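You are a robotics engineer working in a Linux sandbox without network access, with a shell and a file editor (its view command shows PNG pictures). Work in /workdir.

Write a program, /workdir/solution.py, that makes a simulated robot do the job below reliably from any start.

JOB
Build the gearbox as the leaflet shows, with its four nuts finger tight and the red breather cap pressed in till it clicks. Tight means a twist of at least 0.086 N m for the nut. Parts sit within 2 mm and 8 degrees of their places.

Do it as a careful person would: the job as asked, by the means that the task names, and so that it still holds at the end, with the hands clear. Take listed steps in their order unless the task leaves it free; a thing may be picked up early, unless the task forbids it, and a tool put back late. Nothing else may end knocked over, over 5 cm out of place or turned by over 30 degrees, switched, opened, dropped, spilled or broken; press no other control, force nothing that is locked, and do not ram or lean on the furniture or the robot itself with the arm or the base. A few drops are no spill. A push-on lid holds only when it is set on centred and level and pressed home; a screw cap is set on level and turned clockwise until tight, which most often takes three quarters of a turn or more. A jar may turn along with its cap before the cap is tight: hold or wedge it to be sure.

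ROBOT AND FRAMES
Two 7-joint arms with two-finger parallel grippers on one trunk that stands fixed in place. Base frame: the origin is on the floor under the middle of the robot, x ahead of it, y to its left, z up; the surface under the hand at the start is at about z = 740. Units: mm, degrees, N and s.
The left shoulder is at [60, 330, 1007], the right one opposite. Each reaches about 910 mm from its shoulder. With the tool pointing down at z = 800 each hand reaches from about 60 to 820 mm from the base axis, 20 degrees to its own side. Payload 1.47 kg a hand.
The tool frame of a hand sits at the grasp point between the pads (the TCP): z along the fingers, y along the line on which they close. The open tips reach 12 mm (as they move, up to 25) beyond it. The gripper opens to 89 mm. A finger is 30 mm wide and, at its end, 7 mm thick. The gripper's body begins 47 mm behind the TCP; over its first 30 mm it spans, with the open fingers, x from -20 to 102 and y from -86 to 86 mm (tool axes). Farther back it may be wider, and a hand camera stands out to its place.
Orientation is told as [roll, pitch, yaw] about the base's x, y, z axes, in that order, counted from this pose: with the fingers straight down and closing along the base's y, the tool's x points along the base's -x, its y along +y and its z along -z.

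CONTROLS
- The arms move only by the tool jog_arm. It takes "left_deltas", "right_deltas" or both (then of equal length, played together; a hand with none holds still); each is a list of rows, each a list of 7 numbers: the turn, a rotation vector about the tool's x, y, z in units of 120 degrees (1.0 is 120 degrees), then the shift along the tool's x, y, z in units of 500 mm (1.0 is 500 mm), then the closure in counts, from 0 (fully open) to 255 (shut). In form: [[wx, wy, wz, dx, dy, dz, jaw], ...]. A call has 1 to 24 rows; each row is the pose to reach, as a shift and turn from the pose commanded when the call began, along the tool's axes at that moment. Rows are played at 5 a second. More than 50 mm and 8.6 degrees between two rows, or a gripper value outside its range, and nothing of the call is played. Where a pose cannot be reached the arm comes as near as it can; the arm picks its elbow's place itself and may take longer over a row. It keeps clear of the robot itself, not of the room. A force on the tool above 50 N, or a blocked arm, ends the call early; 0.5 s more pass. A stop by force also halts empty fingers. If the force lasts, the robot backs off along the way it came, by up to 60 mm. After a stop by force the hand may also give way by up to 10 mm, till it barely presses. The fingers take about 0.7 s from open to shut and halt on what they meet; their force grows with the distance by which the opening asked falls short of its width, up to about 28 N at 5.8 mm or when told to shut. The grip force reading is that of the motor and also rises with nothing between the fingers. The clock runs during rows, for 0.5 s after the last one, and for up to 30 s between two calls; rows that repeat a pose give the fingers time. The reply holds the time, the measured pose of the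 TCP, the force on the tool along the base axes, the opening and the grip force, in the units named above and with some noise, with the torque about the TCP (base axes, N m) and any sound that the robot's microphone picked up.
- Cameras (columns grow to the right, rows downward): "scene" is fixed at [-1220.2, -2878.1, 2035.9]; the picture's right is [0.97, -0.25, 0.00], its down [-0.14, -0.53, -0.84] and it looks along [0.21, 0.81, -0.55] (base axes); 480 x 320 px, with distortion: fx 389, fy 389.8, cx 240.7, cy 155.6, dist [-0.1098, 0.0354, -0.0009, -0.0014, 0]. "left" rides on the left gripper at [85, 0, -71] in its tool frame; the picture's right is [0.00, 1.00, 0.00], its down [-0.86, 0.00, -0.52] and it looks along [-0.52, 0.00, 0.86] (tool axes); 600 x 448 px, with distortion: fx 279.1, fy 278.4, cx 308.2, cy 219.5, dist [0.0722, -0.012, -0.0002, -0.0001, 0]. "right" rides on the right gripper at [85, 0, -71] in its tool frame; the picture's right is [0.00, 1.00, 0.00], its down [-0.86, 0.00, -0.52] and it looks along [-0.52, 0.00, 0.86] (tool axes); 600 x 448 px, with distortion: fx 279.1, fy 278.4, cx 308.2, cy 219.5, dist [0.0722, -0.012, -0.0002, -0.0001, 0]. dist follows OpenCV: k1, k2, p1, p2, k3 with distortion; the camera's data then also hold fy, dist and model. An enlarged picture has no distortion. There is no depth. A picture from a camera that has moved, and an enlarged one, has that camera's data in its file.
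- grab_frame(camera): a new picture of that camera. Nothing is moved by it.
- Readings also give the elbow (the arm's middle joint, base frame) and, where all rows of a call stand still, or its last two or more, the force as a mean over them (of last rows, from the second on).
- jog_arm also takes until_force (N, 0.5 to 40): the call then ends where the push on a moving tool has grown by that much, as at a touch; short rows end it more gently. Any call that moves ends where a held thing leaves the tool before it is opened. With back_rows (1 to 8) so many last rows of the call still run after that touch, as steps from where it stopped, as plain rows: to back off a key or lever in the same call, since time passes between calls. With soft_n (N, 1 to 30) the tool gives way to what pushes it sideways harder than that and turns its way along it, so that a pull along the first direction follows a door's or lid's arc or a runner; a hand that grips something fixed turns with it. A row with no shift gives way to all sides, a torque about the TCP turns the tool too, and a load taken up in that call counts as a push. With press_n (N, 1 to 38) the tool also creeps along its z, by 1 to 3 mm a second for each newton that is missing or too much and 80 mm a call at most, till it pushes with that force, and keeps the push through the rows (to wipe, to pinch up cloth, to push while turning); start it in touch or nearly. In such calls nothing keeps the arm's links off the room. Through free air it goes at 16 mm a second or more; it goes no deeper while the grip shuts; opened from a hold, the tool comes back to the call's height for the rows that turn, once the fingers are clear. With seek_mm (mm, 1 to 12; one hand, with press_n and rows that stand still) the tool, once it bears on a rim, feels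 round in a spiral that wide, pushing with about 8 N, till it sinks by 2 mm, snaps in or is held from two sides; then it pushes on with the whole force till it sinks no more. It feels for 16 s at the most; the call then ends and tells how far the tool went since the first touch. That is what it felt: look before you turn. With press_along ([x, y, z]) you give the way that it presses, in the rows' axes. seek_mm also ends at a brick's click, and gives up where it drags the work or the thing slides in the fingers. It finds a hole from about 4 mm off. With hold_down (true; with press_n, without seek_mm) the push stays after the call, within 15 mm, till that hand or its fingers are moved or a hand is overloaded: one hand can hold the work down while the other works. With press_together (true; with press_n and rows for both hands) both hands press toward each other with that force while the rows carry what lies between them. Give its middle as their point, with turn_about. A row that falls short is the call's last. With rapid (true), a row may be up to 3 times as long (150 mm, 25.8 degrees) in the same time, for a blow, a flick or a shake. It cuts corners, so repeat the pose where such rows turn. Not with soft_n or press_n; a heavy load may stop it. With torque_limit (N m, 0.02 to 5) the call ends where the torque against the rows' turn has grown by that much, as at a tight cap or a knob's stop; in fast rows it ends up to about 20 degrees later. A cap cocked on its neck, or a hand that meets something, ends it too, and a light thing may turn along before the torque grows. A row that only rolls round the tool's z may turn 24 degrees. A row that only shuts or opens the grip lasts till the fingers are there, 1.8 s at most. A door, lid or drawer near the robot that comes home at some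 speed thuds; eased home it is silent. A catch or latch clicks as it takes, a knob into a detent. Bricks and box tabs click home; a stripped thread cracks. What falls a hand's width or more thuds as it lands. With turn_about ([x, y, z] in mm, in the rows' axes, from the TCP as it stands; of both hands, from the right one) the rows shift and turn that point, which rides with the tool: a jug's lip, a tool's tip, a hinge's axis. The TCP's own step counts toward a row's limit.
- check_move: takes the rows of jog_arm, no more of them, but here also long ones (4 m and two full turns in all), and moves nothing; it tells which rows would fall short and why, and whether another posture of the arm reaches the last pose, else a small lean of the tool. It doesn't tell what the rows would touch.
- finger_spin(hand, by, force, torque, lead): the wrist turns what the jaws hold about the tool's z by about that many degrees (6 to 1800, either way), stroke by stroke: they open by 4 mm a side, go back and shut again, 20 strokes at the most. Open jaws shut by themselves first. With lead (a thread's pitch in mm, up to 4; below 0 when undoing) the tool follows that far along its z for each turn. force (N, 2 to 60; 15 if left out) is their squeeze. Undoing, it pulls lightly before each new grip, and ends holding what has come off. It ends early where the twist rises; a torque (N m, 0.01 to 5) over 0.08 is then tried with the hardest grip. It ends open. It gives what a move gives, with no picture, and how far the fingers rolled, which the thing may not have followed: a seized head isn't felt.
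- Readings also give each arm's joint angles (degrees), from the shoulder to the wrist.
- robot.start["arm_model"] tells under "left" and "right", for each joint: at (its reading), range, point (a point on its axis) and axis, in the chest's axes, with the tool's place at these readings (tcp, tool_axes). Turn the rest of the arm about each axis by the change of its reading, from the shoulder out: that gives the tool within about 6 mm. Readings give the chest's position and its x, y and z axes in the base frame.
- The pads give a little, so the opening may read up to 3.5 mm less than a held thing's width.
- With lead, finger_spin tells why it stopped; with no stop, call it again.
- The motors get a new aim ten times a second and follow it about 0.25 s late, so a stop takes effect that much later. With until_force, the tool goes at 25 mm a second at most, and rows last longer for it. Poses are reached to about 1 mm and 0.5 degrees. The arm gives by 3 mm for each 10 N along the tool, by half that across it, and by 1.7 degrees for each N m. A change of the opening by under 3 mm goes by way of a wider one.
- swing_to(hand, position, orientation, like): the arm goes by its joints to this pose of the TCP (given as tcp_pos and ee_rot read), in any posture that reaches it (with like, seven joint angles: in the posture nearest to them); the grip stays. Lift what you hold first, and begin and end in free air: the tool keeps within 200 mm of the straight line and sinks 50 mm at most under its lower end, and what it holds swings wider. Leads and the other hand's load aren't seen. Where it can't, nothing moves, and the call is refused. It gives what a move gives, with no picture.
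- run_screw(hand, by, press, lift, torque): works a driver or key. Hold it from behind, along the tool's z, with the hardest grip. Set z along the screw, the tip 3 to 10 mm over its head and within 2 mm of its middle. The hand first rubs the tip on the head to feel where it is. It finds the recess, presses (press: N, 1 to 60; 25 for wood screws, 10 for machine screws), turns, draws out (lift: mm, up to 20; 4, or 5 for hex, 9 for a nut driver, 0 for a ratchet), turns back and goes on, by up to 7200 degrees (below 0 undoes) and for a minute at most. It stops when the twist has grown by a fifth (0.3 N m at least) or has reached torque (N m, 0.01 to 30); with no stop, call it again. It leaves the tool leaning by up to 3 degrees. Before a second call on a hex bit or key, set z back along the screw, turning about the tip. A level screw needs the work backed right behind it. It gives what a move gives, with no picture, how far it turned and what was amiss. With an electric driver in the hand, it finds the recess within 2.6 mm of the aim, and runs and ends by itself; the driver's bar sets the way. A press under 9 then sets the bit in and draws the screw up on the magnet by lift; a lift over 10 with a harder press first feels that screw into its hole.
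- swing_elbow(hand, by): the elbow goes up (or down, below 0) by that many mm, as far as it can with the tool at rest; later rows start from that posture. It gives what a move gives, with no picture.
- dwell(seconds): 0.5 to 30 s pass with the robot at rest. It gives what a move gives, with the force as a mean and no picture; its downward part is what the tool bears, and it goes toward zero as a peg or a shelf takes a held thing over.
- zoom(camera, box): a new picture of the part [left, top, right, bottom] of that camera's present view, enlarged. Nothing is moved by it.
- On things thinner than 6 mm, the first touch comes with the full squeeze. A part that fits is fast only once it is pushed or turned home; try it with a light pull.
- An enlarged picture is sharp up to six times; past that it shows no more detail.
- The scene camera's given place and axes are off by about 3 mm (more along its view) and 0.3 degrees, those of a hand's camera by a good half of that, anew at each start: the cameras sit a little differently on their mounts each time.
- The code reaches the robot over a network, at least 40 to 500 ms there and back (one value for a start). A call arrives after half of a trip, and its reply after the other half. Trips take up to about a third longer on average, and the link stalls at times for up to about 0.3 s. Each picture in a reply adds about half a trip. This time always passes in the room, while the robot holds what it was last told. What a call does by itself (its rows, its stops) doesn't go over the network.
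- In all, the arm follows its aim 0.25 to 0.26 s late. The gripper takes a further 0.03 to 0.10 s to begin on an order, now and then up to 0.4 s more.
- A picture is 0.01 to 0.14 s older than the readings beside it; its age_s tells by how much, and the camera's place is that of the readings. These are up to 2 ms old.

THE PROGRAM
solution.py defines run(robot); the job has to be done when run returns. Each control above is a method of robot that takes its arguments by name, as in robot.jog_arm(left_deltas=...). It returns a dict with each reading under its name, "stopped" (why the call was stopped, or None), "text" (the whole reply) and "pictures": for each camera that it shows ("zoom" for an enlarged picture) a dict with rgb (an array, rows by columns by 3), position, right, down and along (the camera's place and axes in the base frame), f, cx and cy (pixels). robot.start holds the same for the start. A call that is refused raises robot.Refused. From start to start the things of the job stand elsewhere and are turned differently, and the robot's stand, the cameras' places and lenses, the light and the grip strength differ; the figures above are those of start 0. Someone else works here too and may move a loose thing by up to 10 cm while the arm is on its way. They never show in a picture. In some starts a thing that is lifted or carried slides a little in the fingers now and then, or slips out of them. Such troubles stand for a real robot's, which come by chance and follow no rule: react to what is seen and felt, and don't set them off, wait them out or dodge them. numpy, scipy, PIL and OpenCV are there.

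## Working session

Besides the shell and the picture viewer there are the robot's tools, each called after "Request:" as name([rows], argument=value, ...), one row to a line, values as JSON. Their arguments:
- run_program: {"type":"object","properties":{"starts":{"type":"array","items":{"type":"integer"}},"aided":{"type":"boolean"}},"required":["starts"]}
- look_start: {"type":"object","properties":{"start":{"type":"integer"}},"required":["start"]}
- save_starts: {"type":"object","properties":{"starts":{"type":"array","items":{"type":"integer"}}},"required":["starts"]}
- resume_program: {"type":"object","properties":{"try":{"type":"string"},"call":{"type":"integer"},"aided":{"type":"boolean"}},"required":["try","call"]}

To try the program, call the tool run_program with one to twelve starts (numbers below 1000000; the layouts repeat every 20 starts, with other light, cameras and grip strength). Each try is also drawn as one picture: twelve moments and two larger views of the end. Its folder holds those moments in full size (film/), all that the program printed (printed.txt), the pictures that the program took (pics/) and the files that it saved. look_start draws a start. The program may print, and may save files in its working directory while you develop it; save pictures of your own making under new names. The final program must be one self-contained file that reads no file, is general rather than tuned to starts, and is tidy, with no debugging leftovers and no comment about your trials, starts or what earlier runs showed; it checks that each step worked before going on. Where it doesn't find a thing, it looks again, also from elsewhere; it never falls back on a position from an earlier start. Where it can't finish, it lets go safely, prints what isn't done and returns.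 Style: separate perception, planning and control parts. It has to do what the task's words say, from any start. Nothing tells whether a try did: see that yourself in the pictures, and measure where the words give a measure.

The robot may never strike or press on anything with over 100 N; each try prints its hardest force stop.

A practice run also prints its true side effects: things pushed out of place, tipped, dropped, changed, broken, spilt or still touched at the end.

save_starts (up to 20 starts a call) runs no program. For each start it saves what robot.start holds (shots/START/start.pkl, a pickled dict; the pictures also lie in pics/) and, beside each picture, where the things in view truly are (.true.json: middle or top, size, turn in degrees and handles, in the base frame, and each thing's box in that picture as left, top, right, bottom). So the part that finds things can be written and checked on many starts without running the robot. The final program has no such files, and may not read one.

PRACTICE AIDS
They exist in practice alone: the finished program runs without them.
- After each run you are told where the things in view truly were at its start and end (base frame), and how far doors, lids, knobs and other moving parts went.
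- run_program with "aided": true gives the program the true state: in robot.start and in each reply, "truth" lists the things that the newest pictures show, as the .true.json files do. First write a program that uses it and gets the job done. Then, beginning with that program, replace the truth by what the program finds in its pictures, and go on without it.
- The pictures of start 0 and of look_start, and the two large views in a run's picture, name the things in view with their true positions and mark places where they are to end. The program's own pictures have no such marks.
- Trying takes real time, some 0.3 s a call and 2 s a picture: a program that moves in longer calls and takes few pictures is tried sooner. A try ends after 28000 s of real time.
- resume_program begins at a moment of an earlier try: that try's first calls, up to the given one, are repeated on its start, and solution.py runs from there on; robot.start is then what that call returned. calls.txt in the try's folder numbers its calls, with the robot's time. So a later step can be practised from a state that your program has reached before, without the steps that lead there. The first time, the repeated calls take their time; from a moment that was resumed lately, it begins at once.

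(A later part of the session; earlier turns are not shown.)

View /workdir/view/m0.png

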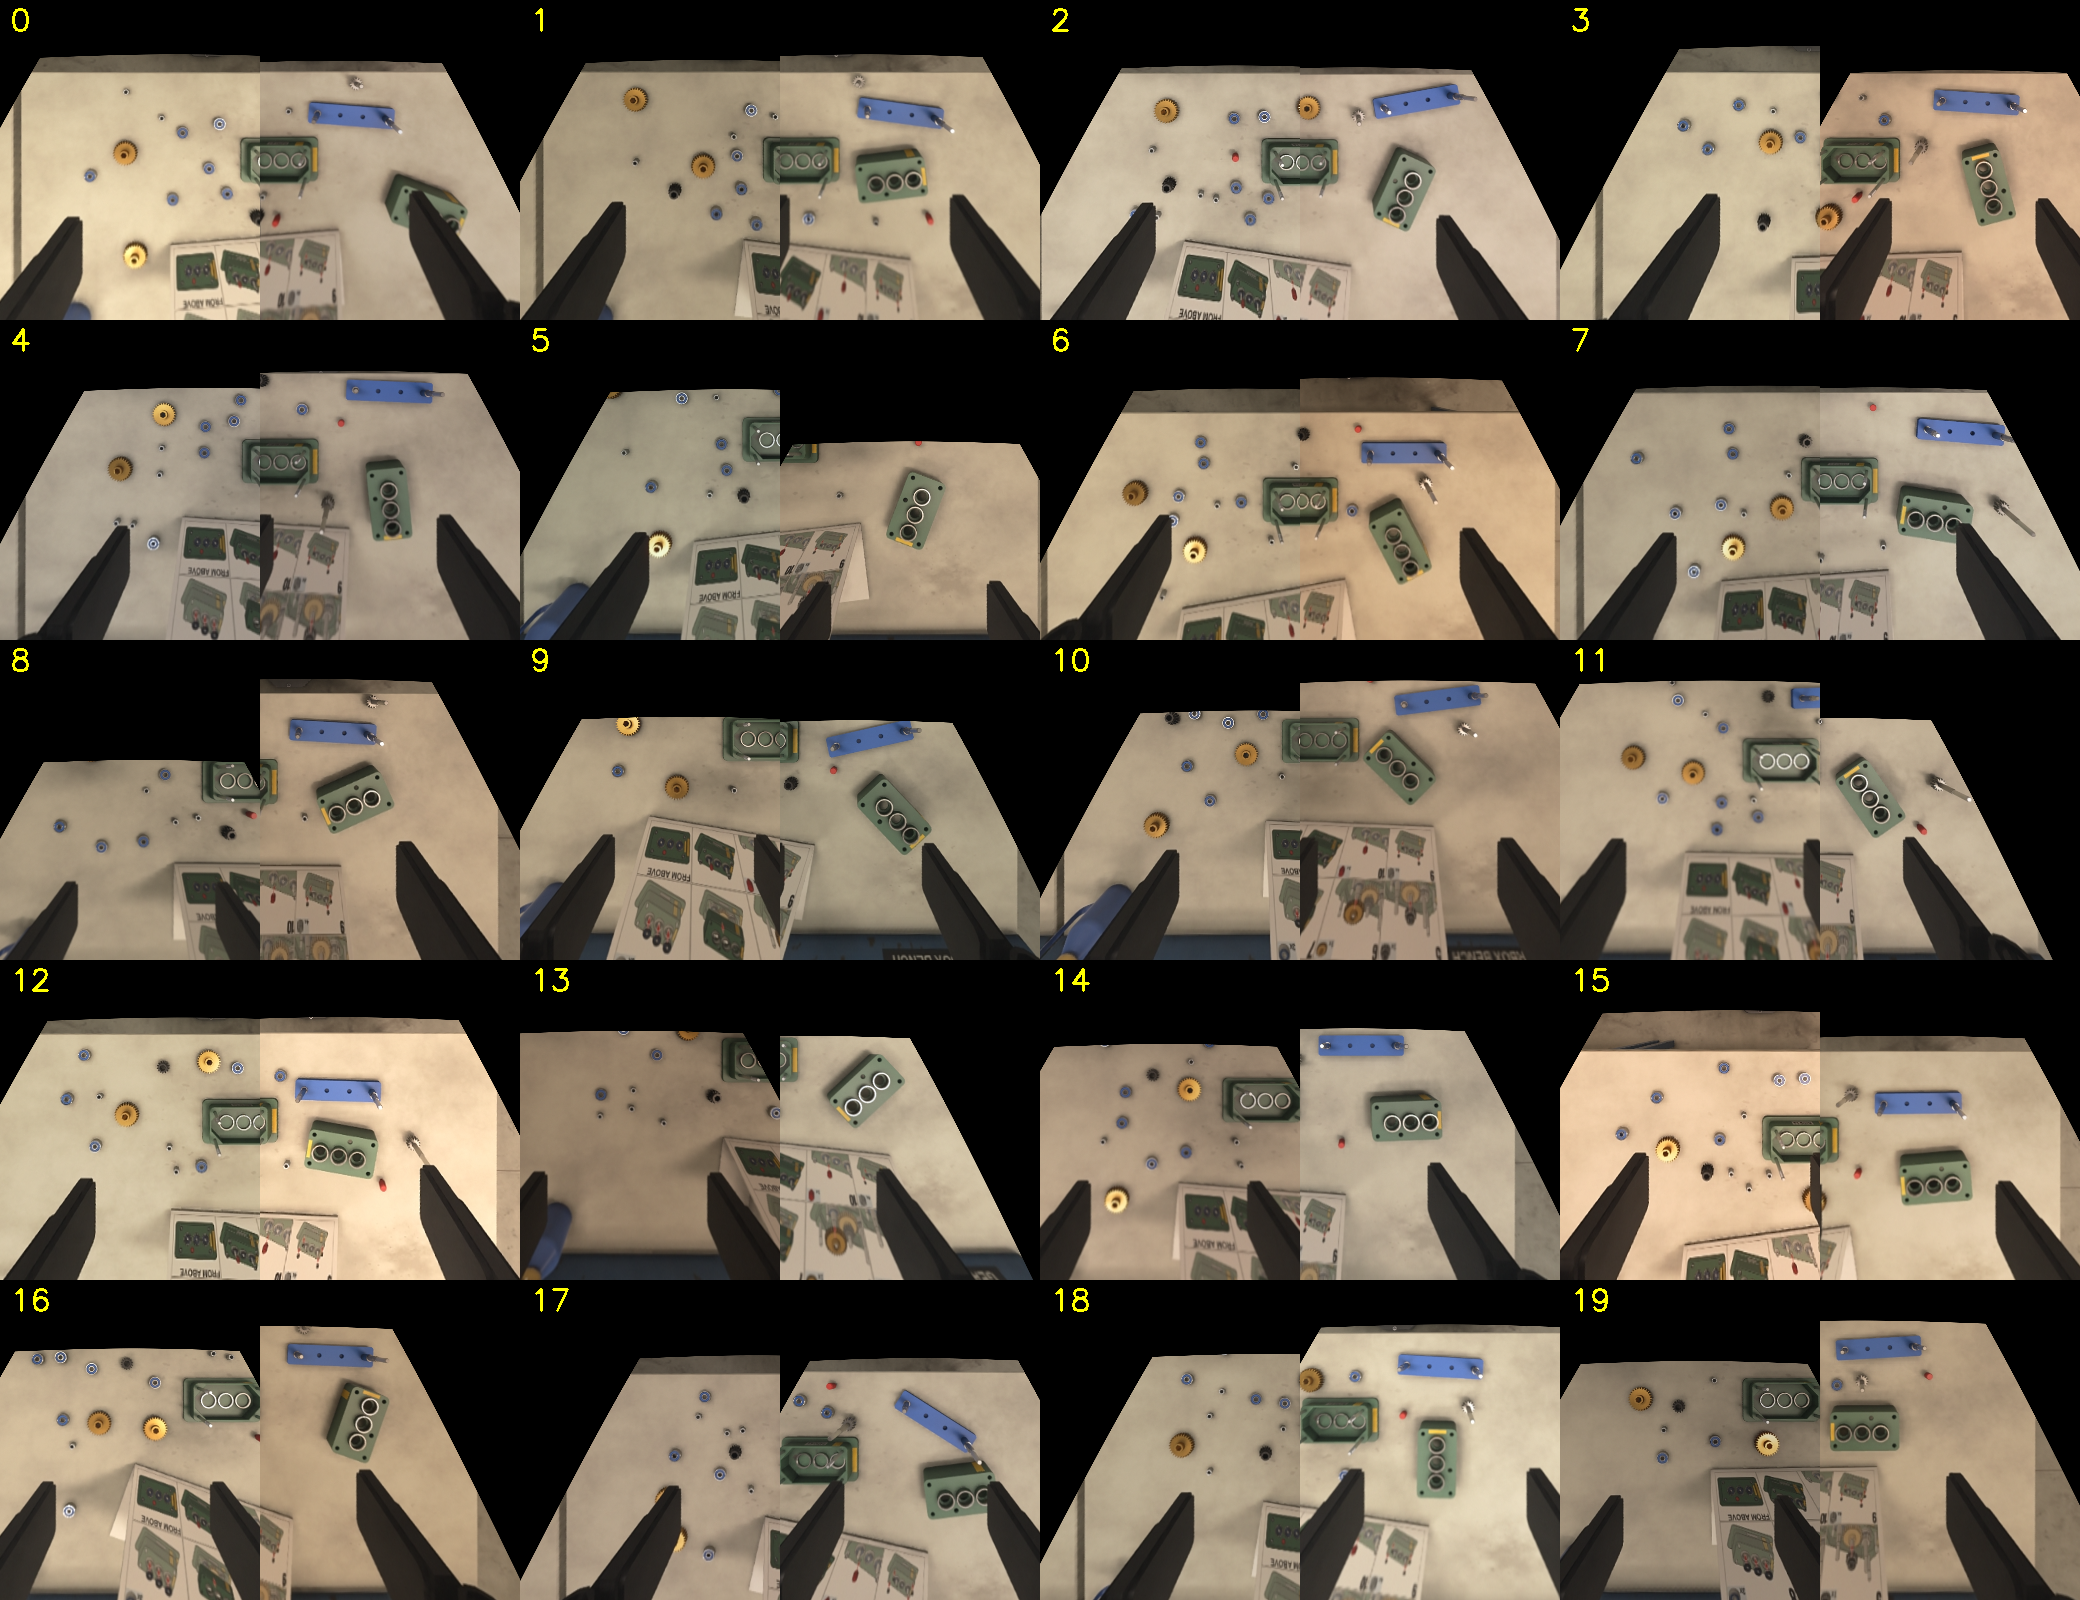

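```bash
cd /workdir; cat > dev/base0.py <<'E'
import numpy as np, cv2, pickle, json
from scipy.spatial.transform import Rotation as Rot
R0=np.diag([-1.,1,-1])
def rot(rpy): return Rot.from_euler('xyz',rpy,degrees=True).as_matrix()@R0
class Arm:
    def __init__(s,robot,side):
        s.r=robot;s.side=side;s.last=robot.start;s.jaw=0
    @property
    def p(s): return np.array(s.last[s.side+'_tcp_pos'])
    @property
    def R(s): return rot(s.last[s.side+'_ee_rot'])
    def rows(s,p,R,jaw,step=45,ang=8):
        d=s.R.T@(np.array(p)-s.p); w=Rot.from_matrix(s.R.T@R).as_rotvec(degrees=True)
        n=int(max(1,np.ceil(np.linalg.norm(d)/step),np.ceil(np.linalg.norm(w)/ang)))
        return [[*(w*k/n/120),*(d*k/n/500),jaw] for k in range(1,n+1)]
    def jog(s,rows,**k):
        s.last=s.r.jog_arm(**{s.side+'_deltas':[[float(x) for x in r] for r in rows]},**k); return s.last
    def go(s,p,rpy=(0,0,0),jaw=None,**k):
        if jaw is not None: s.jaw=jaw
        while True:
            rows=s.rows(p,rot(rpy),s.jaw)
            s.jog(rows[:24],**k)
            if len(rows)<=24 or s.last['stopped']: break
        print(s.side,'go',np.round(p,1),rpy,'->',s.p,s.last[s.side+'_ee_rot'],s.last['stopped'],s.last[s.side+'_wrist_force'],s.last[s.side+'_width'])
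        return s.last
E
cat dev/base0.py > solution.py; cat >> solution.py <<'E'
def run(robot):
    R=Arm(robot,'right');L=Arm(robot,'left')
    L.go([400,350,1050])
    r=R.go([600,0,1020],(0,-35,0))
    print(r['text']); print(r.keys(), r['pictures'].keys())
    print(json.dumps(r.get('truth')))
    r=robot.grab_frame(camera='right'); print(r['text']); print(r.keys())
    for b in ([100,60,500,360],[120,80,320,230],[280,80,480,230],[120,200,320,350],[280,200,480,350]):
        r=robot.zoom(camera='right',box=b)
        print(r['text']); print({k:(v if k!='rgb' else v.shape) for k,v in r['pictures']['zoom'].items()})
        print(json.dumps(r.get('truth')))
E
```

```text
(no output)
```

Request:
run_program(starts=[0], aided=true)

```text
start 0: the program ran to its end; ended at 4 s after 8 calls; force stops 0; side effects: none; picture: runs/003_start0/film.png
truly, at the start (base frame, mm): ball bearing middle [647.0, -216.0, 744.0], turned 9.0 degrees; ball bearing middle [632.0, -80.0, 744.0], turned -167.0 degrees; ball bearing middle [459.0, -100.0, 744.0], turned -138.0 degrees; ball bearing middle [570.0, -125.0, 744.0], turned -53.0 degrees; ball bearing middle [588.0, -420.0, 744.0], turned -32.0 degrees; ball bearing middle [481.0, -191.0, 744.0], turned -95.0 degrees; pinion shaft middle [361.0, 238.0, 782.0], turned 67.0 degrees; short shaft middle [433.0, 145.0, 779.0], turned -94.0 degrees; long shaft middle [446.0, 310.0, 787.0], turned -94.0 degrees; large gear middle [785.0, -308.0, 750.0], turned 35.0 degrees; small gear middle [690.0, -6.0, 750.0], turned 174.0 degrees; large gear middle [531.0, -333.0, 750.0], turned 146.0 degrees; gearbox cover middle [657.0, 401.0, 763.0], turned -110.0 degrees; nut middle [429.0, 73.0, 746.0],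 turned -173.0 degrees; nut middle [640.0, 9.0, 746.0], turned 50.0 degrees; nut middle [379.0, -331.0, 746.0], turned -11.0 degrees
truly, at the end (base frame, mm): ball bearing middle [647.0, -216.0, 744.0], turned 9.0 degrees; ball bearing middle [632.0, -80.0, 744.0], turned -167.0 degrees; ball bearing middle [459.0, -100.0, 744.0], turned -138.0 degrees; ball bearing middle [570.0, -125.0, 744.0], turned -53.0 degrees; ball bearing middle [481.0, -191.0, 744.0], turned -95.0 degrees; pinion shaft middle [361.0, 238.0, 782.0], turned 67.0 degrees; short shaft middle [433.0, 145.0, 779.0], turned -94.0 degrees; long shaft middle [446.0, 310.0, 787.0], turned -94.0 degrees; large gear middle [785.0, -308.0, 750.0], turned 35.0 degrees; small gear middle [690.0, -6.0, 750.0], turned 174.0 degrees; large gear middle [531.0, -333.0, 750.0], turned 146.0 degrees; gearbox cover middle [657.0, 401.0, 763.0], turned -110.0 degrees; nut middle [429.0, 73.0, 746.0], turned -173.0 degrees; nut middle [640.0, 9.0, 746.0], turned 50.0 degrees; breather cap middle [695.0, 44.0, 751.0], turned 128.0 degrees; gear case middle [550.0, 50.0, 778.0], turned -90.0 degrees
ay([ 4.9010e+02, -5.0000e-01,  1.0313e+03]), 'right': array([-4.e-04,  1.e+00, -2.e-03]), 'down': array([0.4089, 0.002 , 0.9126]), 'along': array([ 9.126e-01, -5.000e-04, -4.089e-01]), 'f': 840.2, 'cx': 90.0, 'cy': 58.7, 'age_s': 0.025, 'rgb': (447, 600, 3)}
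[{"name": "ball bearing", "centre": [647.0, -216.0, 744.0], "size": [30.0, 30.0, 9.0], "yaw": 9.0, "tilt": 0, "foot_top_z": [740.0, 749.0]}, {"name": "ball bearing", "centre": [632.0, -80.0, 744.0], "size": [30.0, 30.0, 9.0], "yaw": -167.0, "tilt": 0, "foot_top_z": [740.0, 749.0]}, {"name": "ball bearing", "centre": [459.0, -100.0, 744.0], "size": [30.0, 30.0, 9.0], "yaw": -138.0, "tilt": 0, "foot_top_z": [740.0, 749.0]}, {"name": "ball bearing", "centre": [570.0, -125.0, 744.0], "size": [30.0, 30.0, 9.0], "yaw": -53.0, "tilt": 0, "foot_top_z": [740.0, 749.0]}, {"name": "ball bearing", "centre": [481.0, -191.0, 744.0], "size": [30.0, 30.0, 9.0], "yaw": -95.0, "tilt": 0, "foot_top_z": [740.0, 749.0]}, {"name": "pinion shaft", "centre": [361.0, 238.0, 782.0], "size": [32.0, 31.0, 85.0], "yaw": 67.0, "tilt": 0, "foot_top_z": [740.0, 825.0]}, {"name": "short shaft", "centre": [433.0, 145.0, 779.0], "size": [17.0, 17.0, 69.0], "yaw": -94.0, "tilt": 0, "foot_top_z": [745.0, 814.0]}, {"name": "long shaft", "centre": [446.0, 310.0, 787.0], "size": [17.0, 17.0, 85.0], "yaw": -94.0, "tilt": 0, "foot_top_z": [745.0, 830.0]}, {"name": "large gear", "centre": [785.0, -308.0, 750.0], "size": [59.0, 59.0, 20.0], "yaw": 35.0, "tilt": 0, "foot_top_z": [740.0, 761.0]}, {"name": "small gear", "centre": [690.0, -6.0, 750.0], "size": [32.0, 31.0, 20.0], "yaw": 174.0, "tilt": 0, "foot_top_z": [740.0, 761.0]}, {"name": "large gear", "centre": [531.0, -333.0, 750.0], "size": [59.0, 59.0, 20.0], "yaw": 146.0, "tilt": 0, "foot_top_z": [740.0, 761.0]}, {"name": "gearbox cover", "centre": [657.0, 401.0, 763.0], "size": [160.0, 90.0, 47.0], "yaw": -110.0, "tilt": 0, "foot_top_z": [740.0, 787.0]}, {"name": "nut", "centre": [429.0, 73.0, 746.0], "size": [15.0, 13.0, 12.0], "yaw": -173.0, "tilt": 0, "foot_top_z":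 [740.0, 752.0]}, {"name": "nut", "centre": [640.0, 9.0, 746.0], "size": [15.0, 13.0, 12.0], "yaw": 50.0, "tilt": 0, "foot_top_z": [740.0, 752.0]}, {"name": "breather cap", "centre": [695.0, 44.0, 751.0], "size": [16.0, 16.0, 22.0], "yaw": 128.0, "tilt": 0, "foot_top_z": [740.0, 762.0]}, {"name": "gear case", "centre": [550.0, 50.0, 778.0], "size": [190.0, 110.0, 75.0], "yaw": -90.0, "tilt": 0, "foot_top_z": [740.0, 815.0]}]
```

```bash
cd /workdir; ls runs/003_start0 runs/003_start0/*/; cut -c1-400 runs/003_start0/printed.txt | head -50; cat runs/003_start0/calls.txt | cut -c1-300
```

```text
runs/003_start0:
calls.txt
film
film.png
pics
printed.txt
solution.py

runs/003_start0/film/:
00_0s.png
01_0s.png
02_0s.png
03_0s.png
04_0s.png
05_0s.png
06_4s.png
07_4s.png
08_4s.png
09_4s.png
10_4s.png
11_4s.png

runs/003_start0/pics/:
000_left.json
000_left.png
000_right.json
000_right.png
000_scene.json
000_scene.png
003_right.json
003_right.png
004_zoom.json
004_zoom.png
005_zoom.json
005_zoom.png
006_zoom.json
006_zoom.png
007_zoom.json
007_zoom.png
008_zoom.json
008_zoom.png
left go [ 400  350 1050] (0, 0, 0) -> [ 400.2  350.3 1048.8] [-0.2, -0.1, 0.0] None [-0.4, -0.1, 0.0] 88.6
right go [ 600    0 1020] (0, -35, 0) -> [ 599.7    0.  1022.6] [-0.3, -34.6, 0.0] None [0.3, -0.4, -0.1] 88.9
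clock: 3.3
left_tcp_pos: [400.5, 349.7, 1048.7]
left_ee_rot: [0.0, 0.0, 0.0]
left_wrist_force: [1.2, -0.3, 0.9]
left_ft_torque: [0.02, 0.01, 0.01]
left_width: 88.6
left_gripper_force: 0.1
left_joint angles: [29.9, -30.7, -25.9, 128.8, -13.1, 79.6, -170.4]
left_elbow: [-22.4, 405.1, 1283.9]
right_tcp_pos: [599.7, 0.0, 1022.6]
right_ee_rot: [-0.3, -34.6, 0.0]
right_wrist_force: [0.3, -0.4, -0.1]
right_ft_torque: [0.02, 0.03, 0.02]
right_width: 88.9
right_gripper_force: 0.0
right_joint angles: [85.1, 18.4, -54.3, 105.7, -8.7, 34.9, -138.0]
right_elbow: [111.0, -213.8, 1275.6]
right joints allow a turn about the tool's z of: [360.0, -40.0]
chest position: [-0.1, -0.0, 1006.9]
chest axes: [[1.0, 0.0, 0.0], [0.0, 1.0, 0.0001], [0.0, -0.0001, 1.0]]
dict_keys(['stopped', 'text', 'clock', 'left_tcp_pos', 'left_ee_rot', 'left_wrist_force', 'left_ft_torque', 'left_width', 'left_gripper_force', 'left_joint angles', 'left_elbow', 'right_tcp_pos', 'right_ee_rot', 'right_wrist_force', 'right_ft_torque', 'right_width', 'right_gripper_force', 'right_joint angles', 'right_elbow', "right joints allow a turn about the tool's z of", 'chest position', 'che
[{"name": "ball bearing", "centre": [647.0, -216.0, 744.0], "size": [30.0, 30.0, 9.0], "yaw": 9.0, "tilt": 0, "foot_top_z": [740.0, 749.0]}, {"name": "ball bearing", "centre": [632.0, -80.0, 744.0], "size": [30.0, 30.0, 9.0], "yaw": -167.0, "tilt": 0, "foot_top_z": [740.0, 749.0]}, {"name": "ball bearing", "centre": [459.0, -100.0, 744.0], "size": [30.0, 30.0, 9.0], "yaw": -138.0, "tilt": 0, "foot
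taken
dict_keys(['stopped', 'text', 'taken', 'truth', 'pictures'])
1.51 times; it has an f, cx and cy of its own
{'position': array([ 4.8960e+02, -1.0000e-01,  1.0312e+03]), 'right': array([-6.0e-04,  1.0e+00, -4.1e-03]), 'down': array([0.4108, 0.004 , 0.9117]), 'along': array([ 0.9117, -0.0011, -0.4108]), 'f': 422.7, 'cx': 311.2, 'cy': 236.9, 'age_s': 0.024, 'rgb': (447, 600, 3)}
[{"name": "ball bearing", "centre": [647.0, -216.0, 744.0], "size": [30.0, 30.0, 9.0], "yaw": 9.0, "tilt": 0, "foot_top_z": [740.0, 749.0]}, {"name": "ball bearing", "centre": [632.0, -80.0, 744.0], "size": [30.0, 30.0, 9.0], "yaw": -167.0, "tilt": 0, "foot_top_z": [740.0, 749.0]}, {"name": "ball bearing", "centre": [459.0, -100.0, 744.0], "size": [30.0, 30.0, 9.0], "yaw": -138.0, "tilt": 0, "foot
3.02 times; it has an f, cx and cy of its own
{'position': array([ 4.8970e+02, -1.0000e-01,  1.0313e+03]), 'right': array([-0.0012,  1.    , -0.0032]), 'down': array([0.4094, 0.0034, 0.9124]), 'along': array([ 9.124e-01, -2.000e-04, -4.094e-01]), 'f': 842.4, 'cx': 558.2, 'cy': 415.0, 'age_s': 0.047, 'rgb': (447, 600, 3)}
[{"name": "ball bearing", "centre": [647.0, -216.0, 744.0], "size": [30.0, 30.0, 9.0], "yaw": 9.0, "tilt": 0, "foot_top_z": [740.0, 749.0]}, {"name": "ball bearing", "centre": [632.0, -80.0, 744.0], "size": [30.0, 30.0, 9.0], "yaw": -167.0, "tilt": 0, "foot_top_z": [740.0, 749.0]}, {"name": "ball bearing", "centre": [459.0, -100.0, 744.0], "size": [30.0, 30.0, 9.0], "yaw": -138.0, "tilt": 0, "foot
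3.02 times; it has an f, cx and cy of its own
{'position': array([ 4.9010e+02, -5.0000e-01,  1.0314e+03]), 'right': array([-8.0e-04,  1.0e+00, -2.7e-03]), 'down': array([0.409 , 0.0028, 0.9125]), 'along': array([ 9.125e-01, -4.000e-04, -4.090e-01]), 'f': 842.9, 'cx': 89.2, 'cy': 415.0, 'age_s': 0.036, 'rgb': (447, 600, 3)}
[{"name": "ball bearing", "centre": [647.0, -216.0, 744.0], "size": [30.0, 30.0, 9.0], "yaw": 9.0, "tilt": 0, "foot_top_z": [740.0, 749.0]}, {"name": "ball bearing", "centre": [632.0, -80.0, 744.0], "size": [30.0, 30.0, 9.0], "yaw": -167.0, "tilt": 0, "foot_top_z": [740.0, 749.0]}, {"name": "ball bearing", "centre": [459.0, -100.0, 744.0], "size": [30.0, 30.0, 9.0], "yaw": -138.0, "tilt": 0, "foot
3.01 times; it has an f, cx and cy of its own
{'position': array([ 4.9010e+02, -6.0000e-01,  1.0313e+03]), 'right': array([-8.0e-04,  1.0e+00, -2.4e-03]), 'down': array([0.4089, 0.0025, 0.9126]), 'along': array([ 9.126e-01, -3.000e-04, -4.089e-01]), 'f': 839.8, 'cx': 557.2, 'cy': 58.7, 'age_s': 0.046, 'rgb': (447, 600, 3)}
[{"name": "ball bearing", "centre": [647.0, -216.0, 744.0], "size": [30.0, 30.0, 9.0], "yaw": 9.0, "tilt": 0, "foot_top_z": [740.0, 749.0]}, {"name": "ball bearing", "centre": [632.0, -80.0, 744.0], "size": [30.0, 30.0, 9.0], "yaw": -167.0, "tilt": 0, "foot_top_z": [740.0, 749.0]}, {"name": "ball bearing", "centre": [459.0, -100.0, 744.0], "size": [30.0, 30.0, 9.0], "yaw": -138.0, "tilt": 0, "foot
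3.01 times; it has an f, cx and cy of its own
{'position': array([ 4.9010e+02, -5.0000e-01,  1.0313e+03]), 'right': array([-4.e-04,  1.e+00, -2.e-03]), 'down': array([0.4089, 0.002 , 0.9126]), 'along': array([ 9.126e-01, -5.000e-04, -4.089e-01]), 'f': 840.2, 'cx': 90.0, 'cy': 58.7, 'age_s': 0.025, 'rgb': (447, 600, 3)}
[{"name": "ball bearing", "centre": [647.0, -216.0, 744.0], "size": [30.0, 30.0, 9.0], "yaw": 9.0, "tilt": 0, "foot_top_z": [740.0, 749.0]}, {"name": "ball bearing", "centre": [632.0, -80.0, 744.0], "size": [30.0, 30.0, 9.0], "yaw": -167.0, "tilt": 0, "foot_top_z": [740.0, 749.0]}, {"name": "ball bearing", "centre": [459.0, -100.0, 744.0], "size": [30.0, 30.0, 9.0], "yaw": -138.0, "tilt": 0, "foot
1 1.4 s jog_arm
2 3.3 s jog_arm
3 3.4 s grab_frame
4 3.5 s zoom
5 3.5 s zoom
6 3.6 s zoom
7 3.7 s zoom
8 3.8 s zoom
```

```bash
cd /workdir; cat > dev/tile.py <<'E'
import sys,cv2,numpy as np,os
# tile.py out cols scale rot files...
out=sys.argv[1];cols=int(sys.argv[2]);sc=float(sys.argv[3]);rot=int(sys.argv[4]);fs=sys.argv[5:]
ims=[]
for f in fs:
    im=cv2.imread(f)
    if rot: im=im[::-1,::-1]
    im=cv2.resize(im,None,fx=sc,fy=sc,interpolation=cv2.INTER_AREA if sc<1 else cv2.INTER_CUBIC)
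    cv2.putText(im,os.path.basename(f)[:-4],(3,14),0,0.45,(255,0,255),1)
    ims.append(im)
h=max(i.shape[0] for i in ims);w=max(i.shape[1] for i in ims)
rows=-(-len(ims)//cols)
M=np.zeros((rows*h,cols*w,3),np.uint8)
for k,i in enumerate(ims): M[k//cols*h:k//cols*h+i.shape[0],k%cols*w:k%cols*w+i.shape[1]]=i
cv2.imwrite('view/'+out+'.png',M)
E
python3 dev/tile.py a 2 1.3 1 runs/003_start0/pics/00[3-8]*.png
```

```text
(no output)
```

View /workdir/view/a.png

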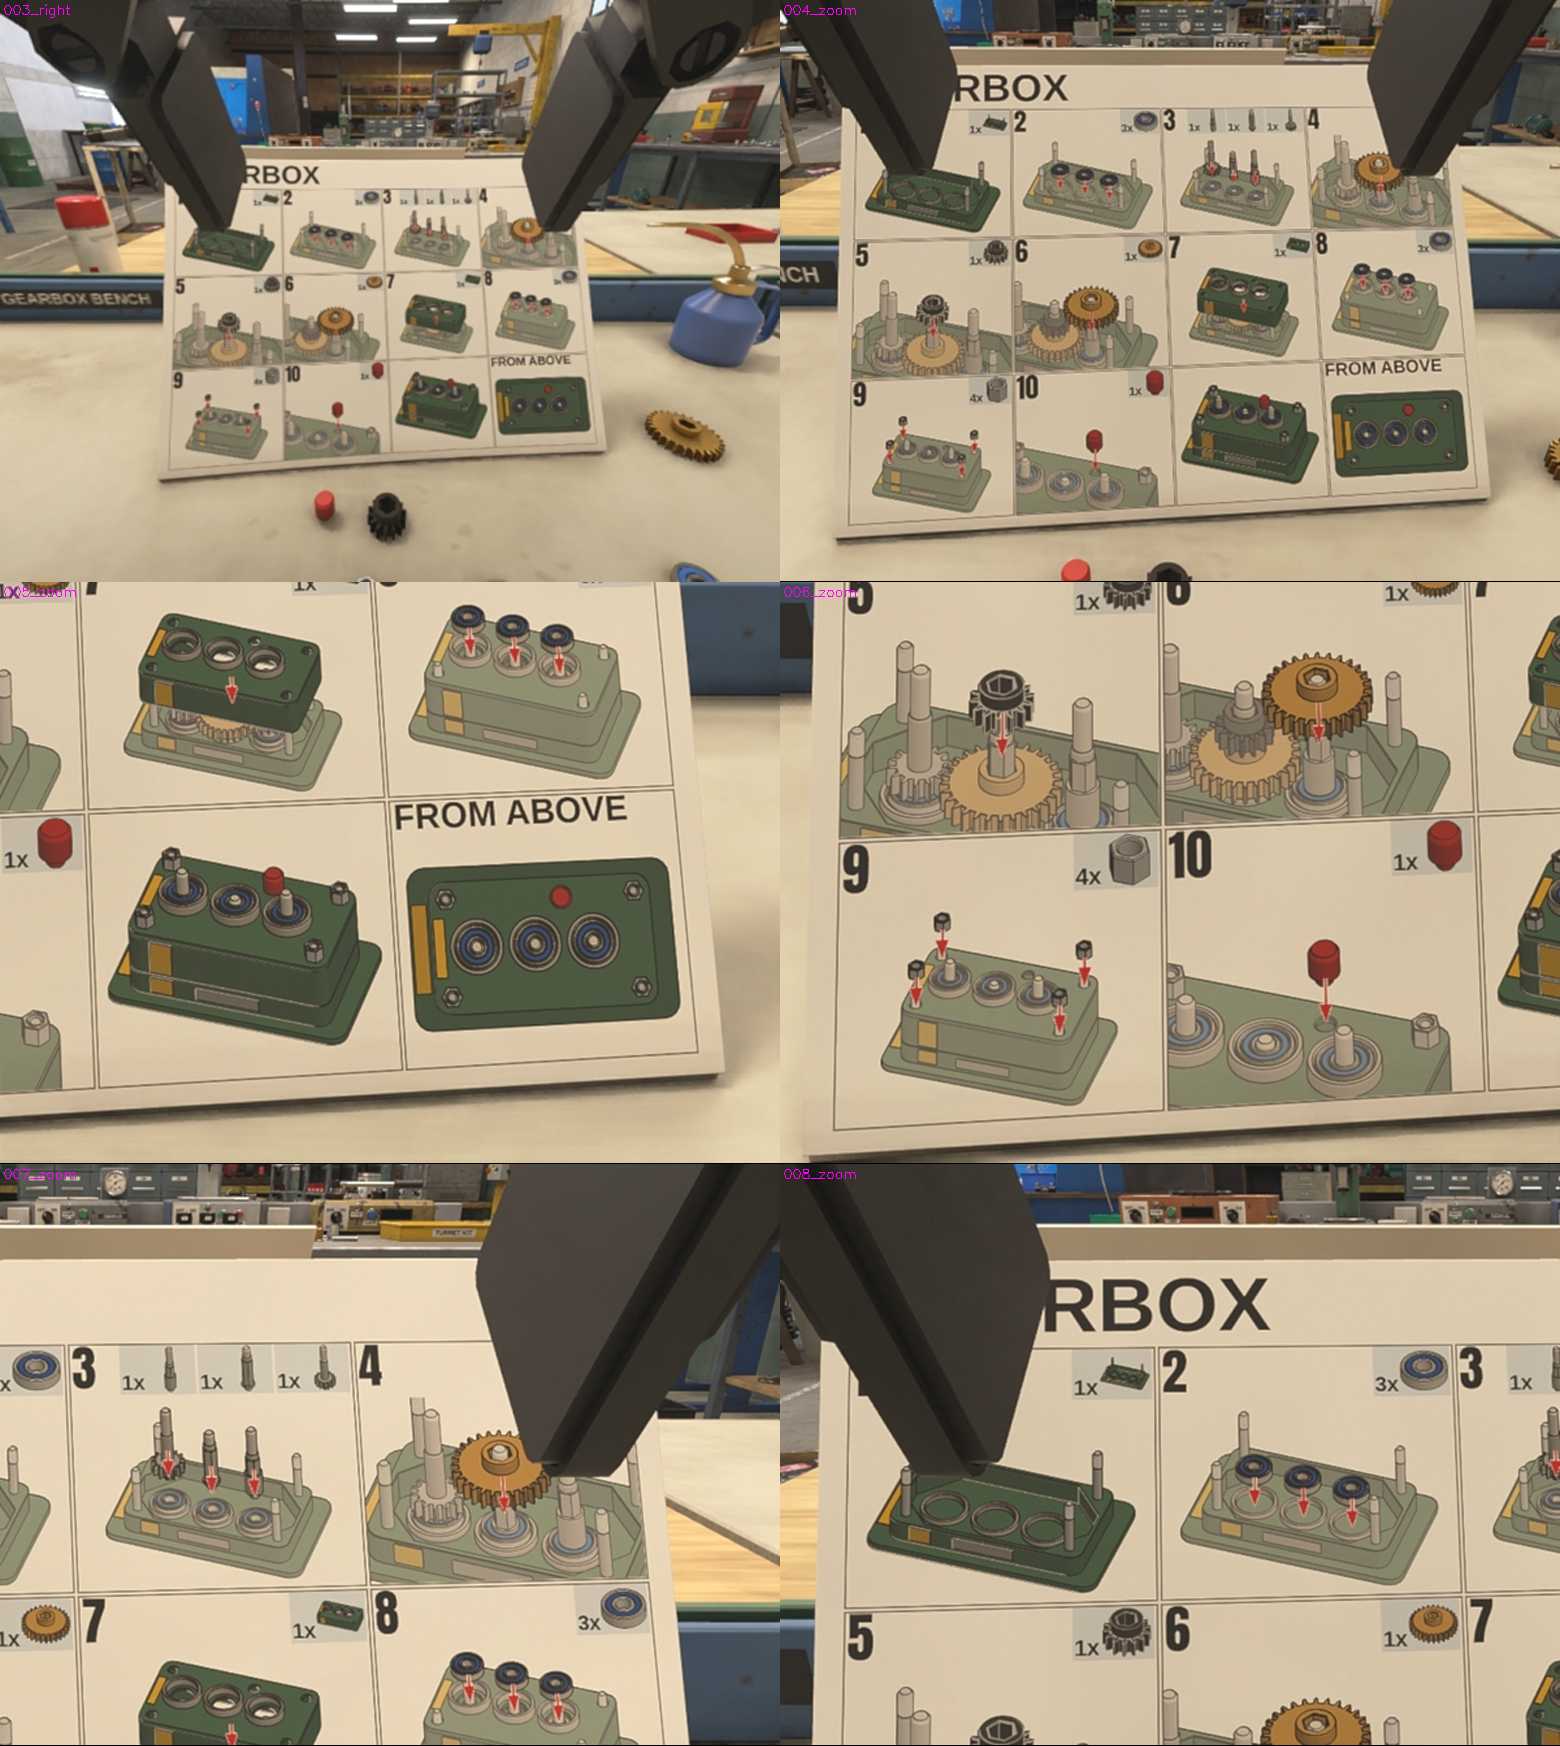

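```bash
cd /workdir; cat >> dev/base0.py <<'E'
    def cam(s):
        R=s.R
        return s.p+R@[85,0,-71.3], R@[0,1,0], R@[-.8566,0,-.516], R@[-.516,0,.8566]
    def zoom(s,P,width):
        c,r,d,a=s.cam();v=np.array(P)-c;x,y,z=v@r,v@d,v@a;x/=z;y/=z;r2=x*x+y*y;k=1+.0722*r2-.012*r2*r2
        u=308.2+279.1*x*k;w=219.5+278.4*y*k;h=max(50,279*width/z/2)
        u=np.clip(u,h,600-h);w=np.clip(w,h*.7467,448-h*.7467)
        return s.r.zoom(camera=s.side,box=[float(t) for t in (u-h,w-h*.7467,u+h,w+h*.7467)])['pictures']['zoom']
    def view(s,P,dist,rpy=(0,0,0),off=10,jaw=None):
        R=rot(rpy);t=np.radians(31-off)
        ray=R@[-np.sin(t),0,np.cos(t)]
        s.go(np.array(P)-ray*dist-R@[85,0,-71.3],rpy,jaw)
        s.last=s.r.dwell(seconds=1)
E
cat dev/base0.py > solution.py; cat >> solution.py <<'E'
def run(robot):
    R=Arm(robot,'right');L=Arm(robot,'left')
    L.go([400,400,1050])
    C=np.array([550,50,755])
    R.view(C,230,off=25); R.zoom(C,220); R.zoom(C,60); R.zoom(C+[0,60,0],90);R.zoom(C+[0,-60,0],90)
    R.view(C,260,(0,-35,0),off=10); R.zoom(C+[0,0,20],220); R.zoom(C+[-35,65,30],90); R.zoom(C,90)
    R.go([400,-200,950])
    for P,w in (([459,-100,745],45),([531,-333,750],75),([379,-331,746],25)):
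        R.view(P,170,off=28);R.zoom(P,w)
        R.view(P,200,(0,-40,0),off=10);R.zoom(P,w)
    R.go([500,-200,950])
    for P,w in (([690,-6,750],45),([695,44,751],25)):
        R.view(P,230,(0,0,70),off=28);R.zoom(P,w)
        R.view(P,250,(0,-40,80),off=10);R.zoom(P,w)
    R.go([500,-200,1050])
    R.go([400,-400,1050],jaw=255)
    robot.grab_frame(camera='right'); R.zoom(R.p+[0,0,-10],60)
    for P,w in (([361,238,782],110),([433,145,782],110),([446,310,787],110)):
        L.view(P,230,off=28);L.zoom(P,50)
        L.view(P,240,(0,-45,0),off=10);L.zoom(P,130);L.zoom(np.add(P,[0,0,20]),50);L.zoom(np.add(P,[0,0,-20]),50)
    L.go([500,300,950])
    P=[657,401,780]
    L.view(P,230,off=25);L.zoom(P,200);L.zoom(P,80)
    L.view(P,260,(0,-35,-20),off=10);L.zoom(P,200);L.zoom(P,80)
E
```

```text
(no output)
```

Request:
run_program(starts=[0])

```text
start 0: the program ran to its end; ended at 83 s after 81 calls; force stops 0; side effects: none; picture: runs/004_start0/film.png
truly, at the start (base frame, mm): ball bearing middle [647.0, -216.0, 744.0], turned 9.0 degrees; ball bearing middle [632.0, -80.0, 744.0], turned -167.0 degrees; ball bearing middle [459.0, -100.0, 744.0], turned -138.0 degrees; ball bearing middle [570.0, -125.0, 744.0], turned -53.0 degrees; ball bearing middle [588.0, -420.0, 744.0], turned -32.0 degrees; ball bearing middle [481.0, -191.0, 744.0], turned -95.0 degrees; pinion shaft middle [361.0, 238.0, 782.0], turned 67.0 degrees; short shaft middle [433.0, 145.0, 779.0], turned -94.0 degrees; long shaft middle [446.0, 310.0, 787.0], turned -94.0 degrees; large gear middle [785.0, -308.0, 750.0], turned 35.0 degrees; small gear middle [690.0, -6.0, 750.0], turned 174.0 degrees; large gear middle [531.0, -333.0, 750.0], turned 146.0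 degrees; gearbox cover middle [657.0, 401.0, 763.0], turned -110.0 degrees; nut middle [429.0, 73.0, 746.0], turned -173.0 degrees; nut middle [640.0, 9.0, 746.0], turned 50.0 degrees; nut middle [379.0, -331.0, 746.0], turned -11.0 degrees
truly, at the end (base frame, mm): ball bearing middle [647.0, -216.0, 744.0], turned 9.0 degrees; ball bearing middle [632.0, -80.0, 744.0], turned -167.0 degrees; ball bearing middle [459.0, -100.0, 744.0], turned -138.0 degrees; ball bearing middle [570.0, -125.0, 744.0], turned -53.0 degrees; ball bearing middle [588.0, -420.0, 744.0], turned -32.0 degrees; ball bearing middle [481.0, -191.0, 744.0], turned -95.0 degrees; pinion shaft middle [361.0, 238.0, 782.0], turned 67.0 degrees; short shaft middle [433.0, 145.0, 779.0], turned -94.0 degrees; long shaft middle [446.0, 310.0, 787.0], turned -94.0 degrees; large gear middle [785.0, -308.0, 750.0], turned 35.0 degrees; small gear middle [690.0, -6.0, 750.0], turned 174.0 degrees; large gear middle [531.0, -333.0, 750.0], turned 146.0 degrees; gearbox cover middle [657.0, 401.0, 763.0], turned -110.0 degrees; nut middle [429.0, 73.0, 746.0], turned -173.0 degrees; nut middle [640.0, 9.0, 746.0], turned 50.0 degrees; nut middle [379.0, -331.0, 746.0], turned -11.0 degrees
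ight go [ 400 -200  950] (0, 0, 0) -> [ 398.9 -201.2  950.2] [-0.1, -0.2, 0.4] None [0.4, 0.2, 0.6] 88.9
right go [ 535.1 -100.   843.5] (0, 0, 0) -> [ 537.8 -101.   843.3] [0.0, 0.2, -0.1] None [-0.1, 0.4, 0.4] 88.9
right go [ 395. -100.  842.] (0, -40, 0) -> [393.7 -99.6 842.7] [0.3, -40.1, -0.1] None [0.1, -0.3, -0.2] 88.9
right go [ 607.1 -333.   848.5] (0, 0, 0) -> [ 603.6 -335.9  848.8] [-0.1, -0.2, -0.5] None [-0.7, -0.9, 0.0] 88.9
right go [ 467. -333.  847.] (0, -40, 0) -> [ 467.1 -331.5  846.6] [0.5, -40.0, -0.2] None [-1.3, 0.8, -0.4] 88.9
right go [ 455.1 -331.   844.5] (0, 0, 0) -> [ 456.6 -330.9  845.1] [0.0, -0.1, 0.1] None [0.0, -0.7, 0.4] 88.9
right go [ 315. -331.  843.] (0, -40, 0) -> [ 348.2 -332.5  842. ] [0.1, -30.3, 0.0] None [0.2, 0.3, -0.8] 88.9
right go [ 500 -200  950] (0, 0, 0) -> [ 501.  -200.8  950.5] [0.0, 0.0, 0.1] None [1.3, -0.5, 0.7] 88.9
right go [715.   62.6 908.4] (0, 0, 70) -> [651.5 -17.5 922.7] [0.0, -0.1, 48.5] None [-1.1, 0.1, -0.4] 88.9
right go [ 671.3 -112.1  871.2] (0, -40, 80) -> [652.3 -23.8 918. ] [0.8, -3.3, 50.8] None [-0.5, 0.2, -0.3] 88.9
right go [720.  112.6 909.4] (0, 0, 70) -> [653.5 -25.5 918.3] [0.8, -3.4, 50.7] None [-0.2, 0.4, -0.2] 88.9
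right go [676.3 -62.1 872.2] (0, -40, 80) -> [653.7 -26.  917. ] [0.8, -3.4, 50.7] None [0.0, 0.4, 0.4] 88.9
right go [ 500 -200 1050] (0, 0, 0) -> [ 496.5 -200.3 1049.7] [0.4, -0.3, 0.0] None [-1.0, -0.3, -0.3] 88.9
right go [ 400 -400 1050] (0, 0, 0) -> [ 401.8 -401.1 1052.9] [0.3, -0.1, 0.1] None [0.1, -0.2, 0.0] 0.1
left go [434.  238.  940.4] (0, 0, 0) -> [435.5 237.7 942. ] [0.3, 0.1, 0.1] None [-0.7, 0.3, 0.1] 88.6
left go [252.3 238.  889.3] (0, -45, 0) -> [307.2 238.3 905. ] [-0.1, -31.2, 0.0] None [-0.1, -0.4, -0.8] 88.6
left go [506.  145.  940.4] (0, 0, 0) -> [503.3 148.  938.9] [0.1, 0.0, -0.2] None [0.8, 0.7, 1.0] 88.6
left go [324.3 145.  889.3] (0, -45, 0) -> [324.2 143.8 890.5] [0.0, -44.9, 0.2] None [0.5, 0.5, -0.4] 88.6
left go [519.  310.  945.4] (0, 0, 0) -> [520.  310.5 945.6] [-0.1, -0.1, 0.3] None [-0.4, 0.1, -1.0] 88.6
left go [337.3 310.  894.3] (0, -45, 0) -> [364.1 311.1 901.1] [0.3, -38.8, -0.4] None [0.3, 0.3, -0.9] 88.6
left go [500 300 950] (0, 0, 0) -> [499.2 300.7 951.8] [-0.1, 0.1, 0.1] None [0.8, -0.3, -0.1] 88.6
left go [718.  401.  937.4] (0, 0, 0) -> [716.9 400.7 935. ] [-0.2, 0.0, 0.0] None [0.2, 0.9, 0.9] 88.6
left go [558.3 436.9 915.7] (0, -35, -20) -> [557.9 435.7 916.2] [0.3, -35.3, -20.4] None [-0.3, -1.5, 0.5] 88.6
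```

```bash
cd /workdir; d=$(ls -d runs/* | tail -1); echo $d; ls $d/pics/*zoom.png | wc -l;  python3 dev/tile.py a 3 1 1 $(ls $d/pics/*zoom.png | head -9); python3 dev/tile.py b 3 1 1 $(ls $d/pics/*zoom.png | tail -n +10| head -9); python3 dev/tile.py c 4 0.85 1 $(ls $d/pics/*zoom.png | tail -n +19)
```

```text
runs/004_start0
34
```

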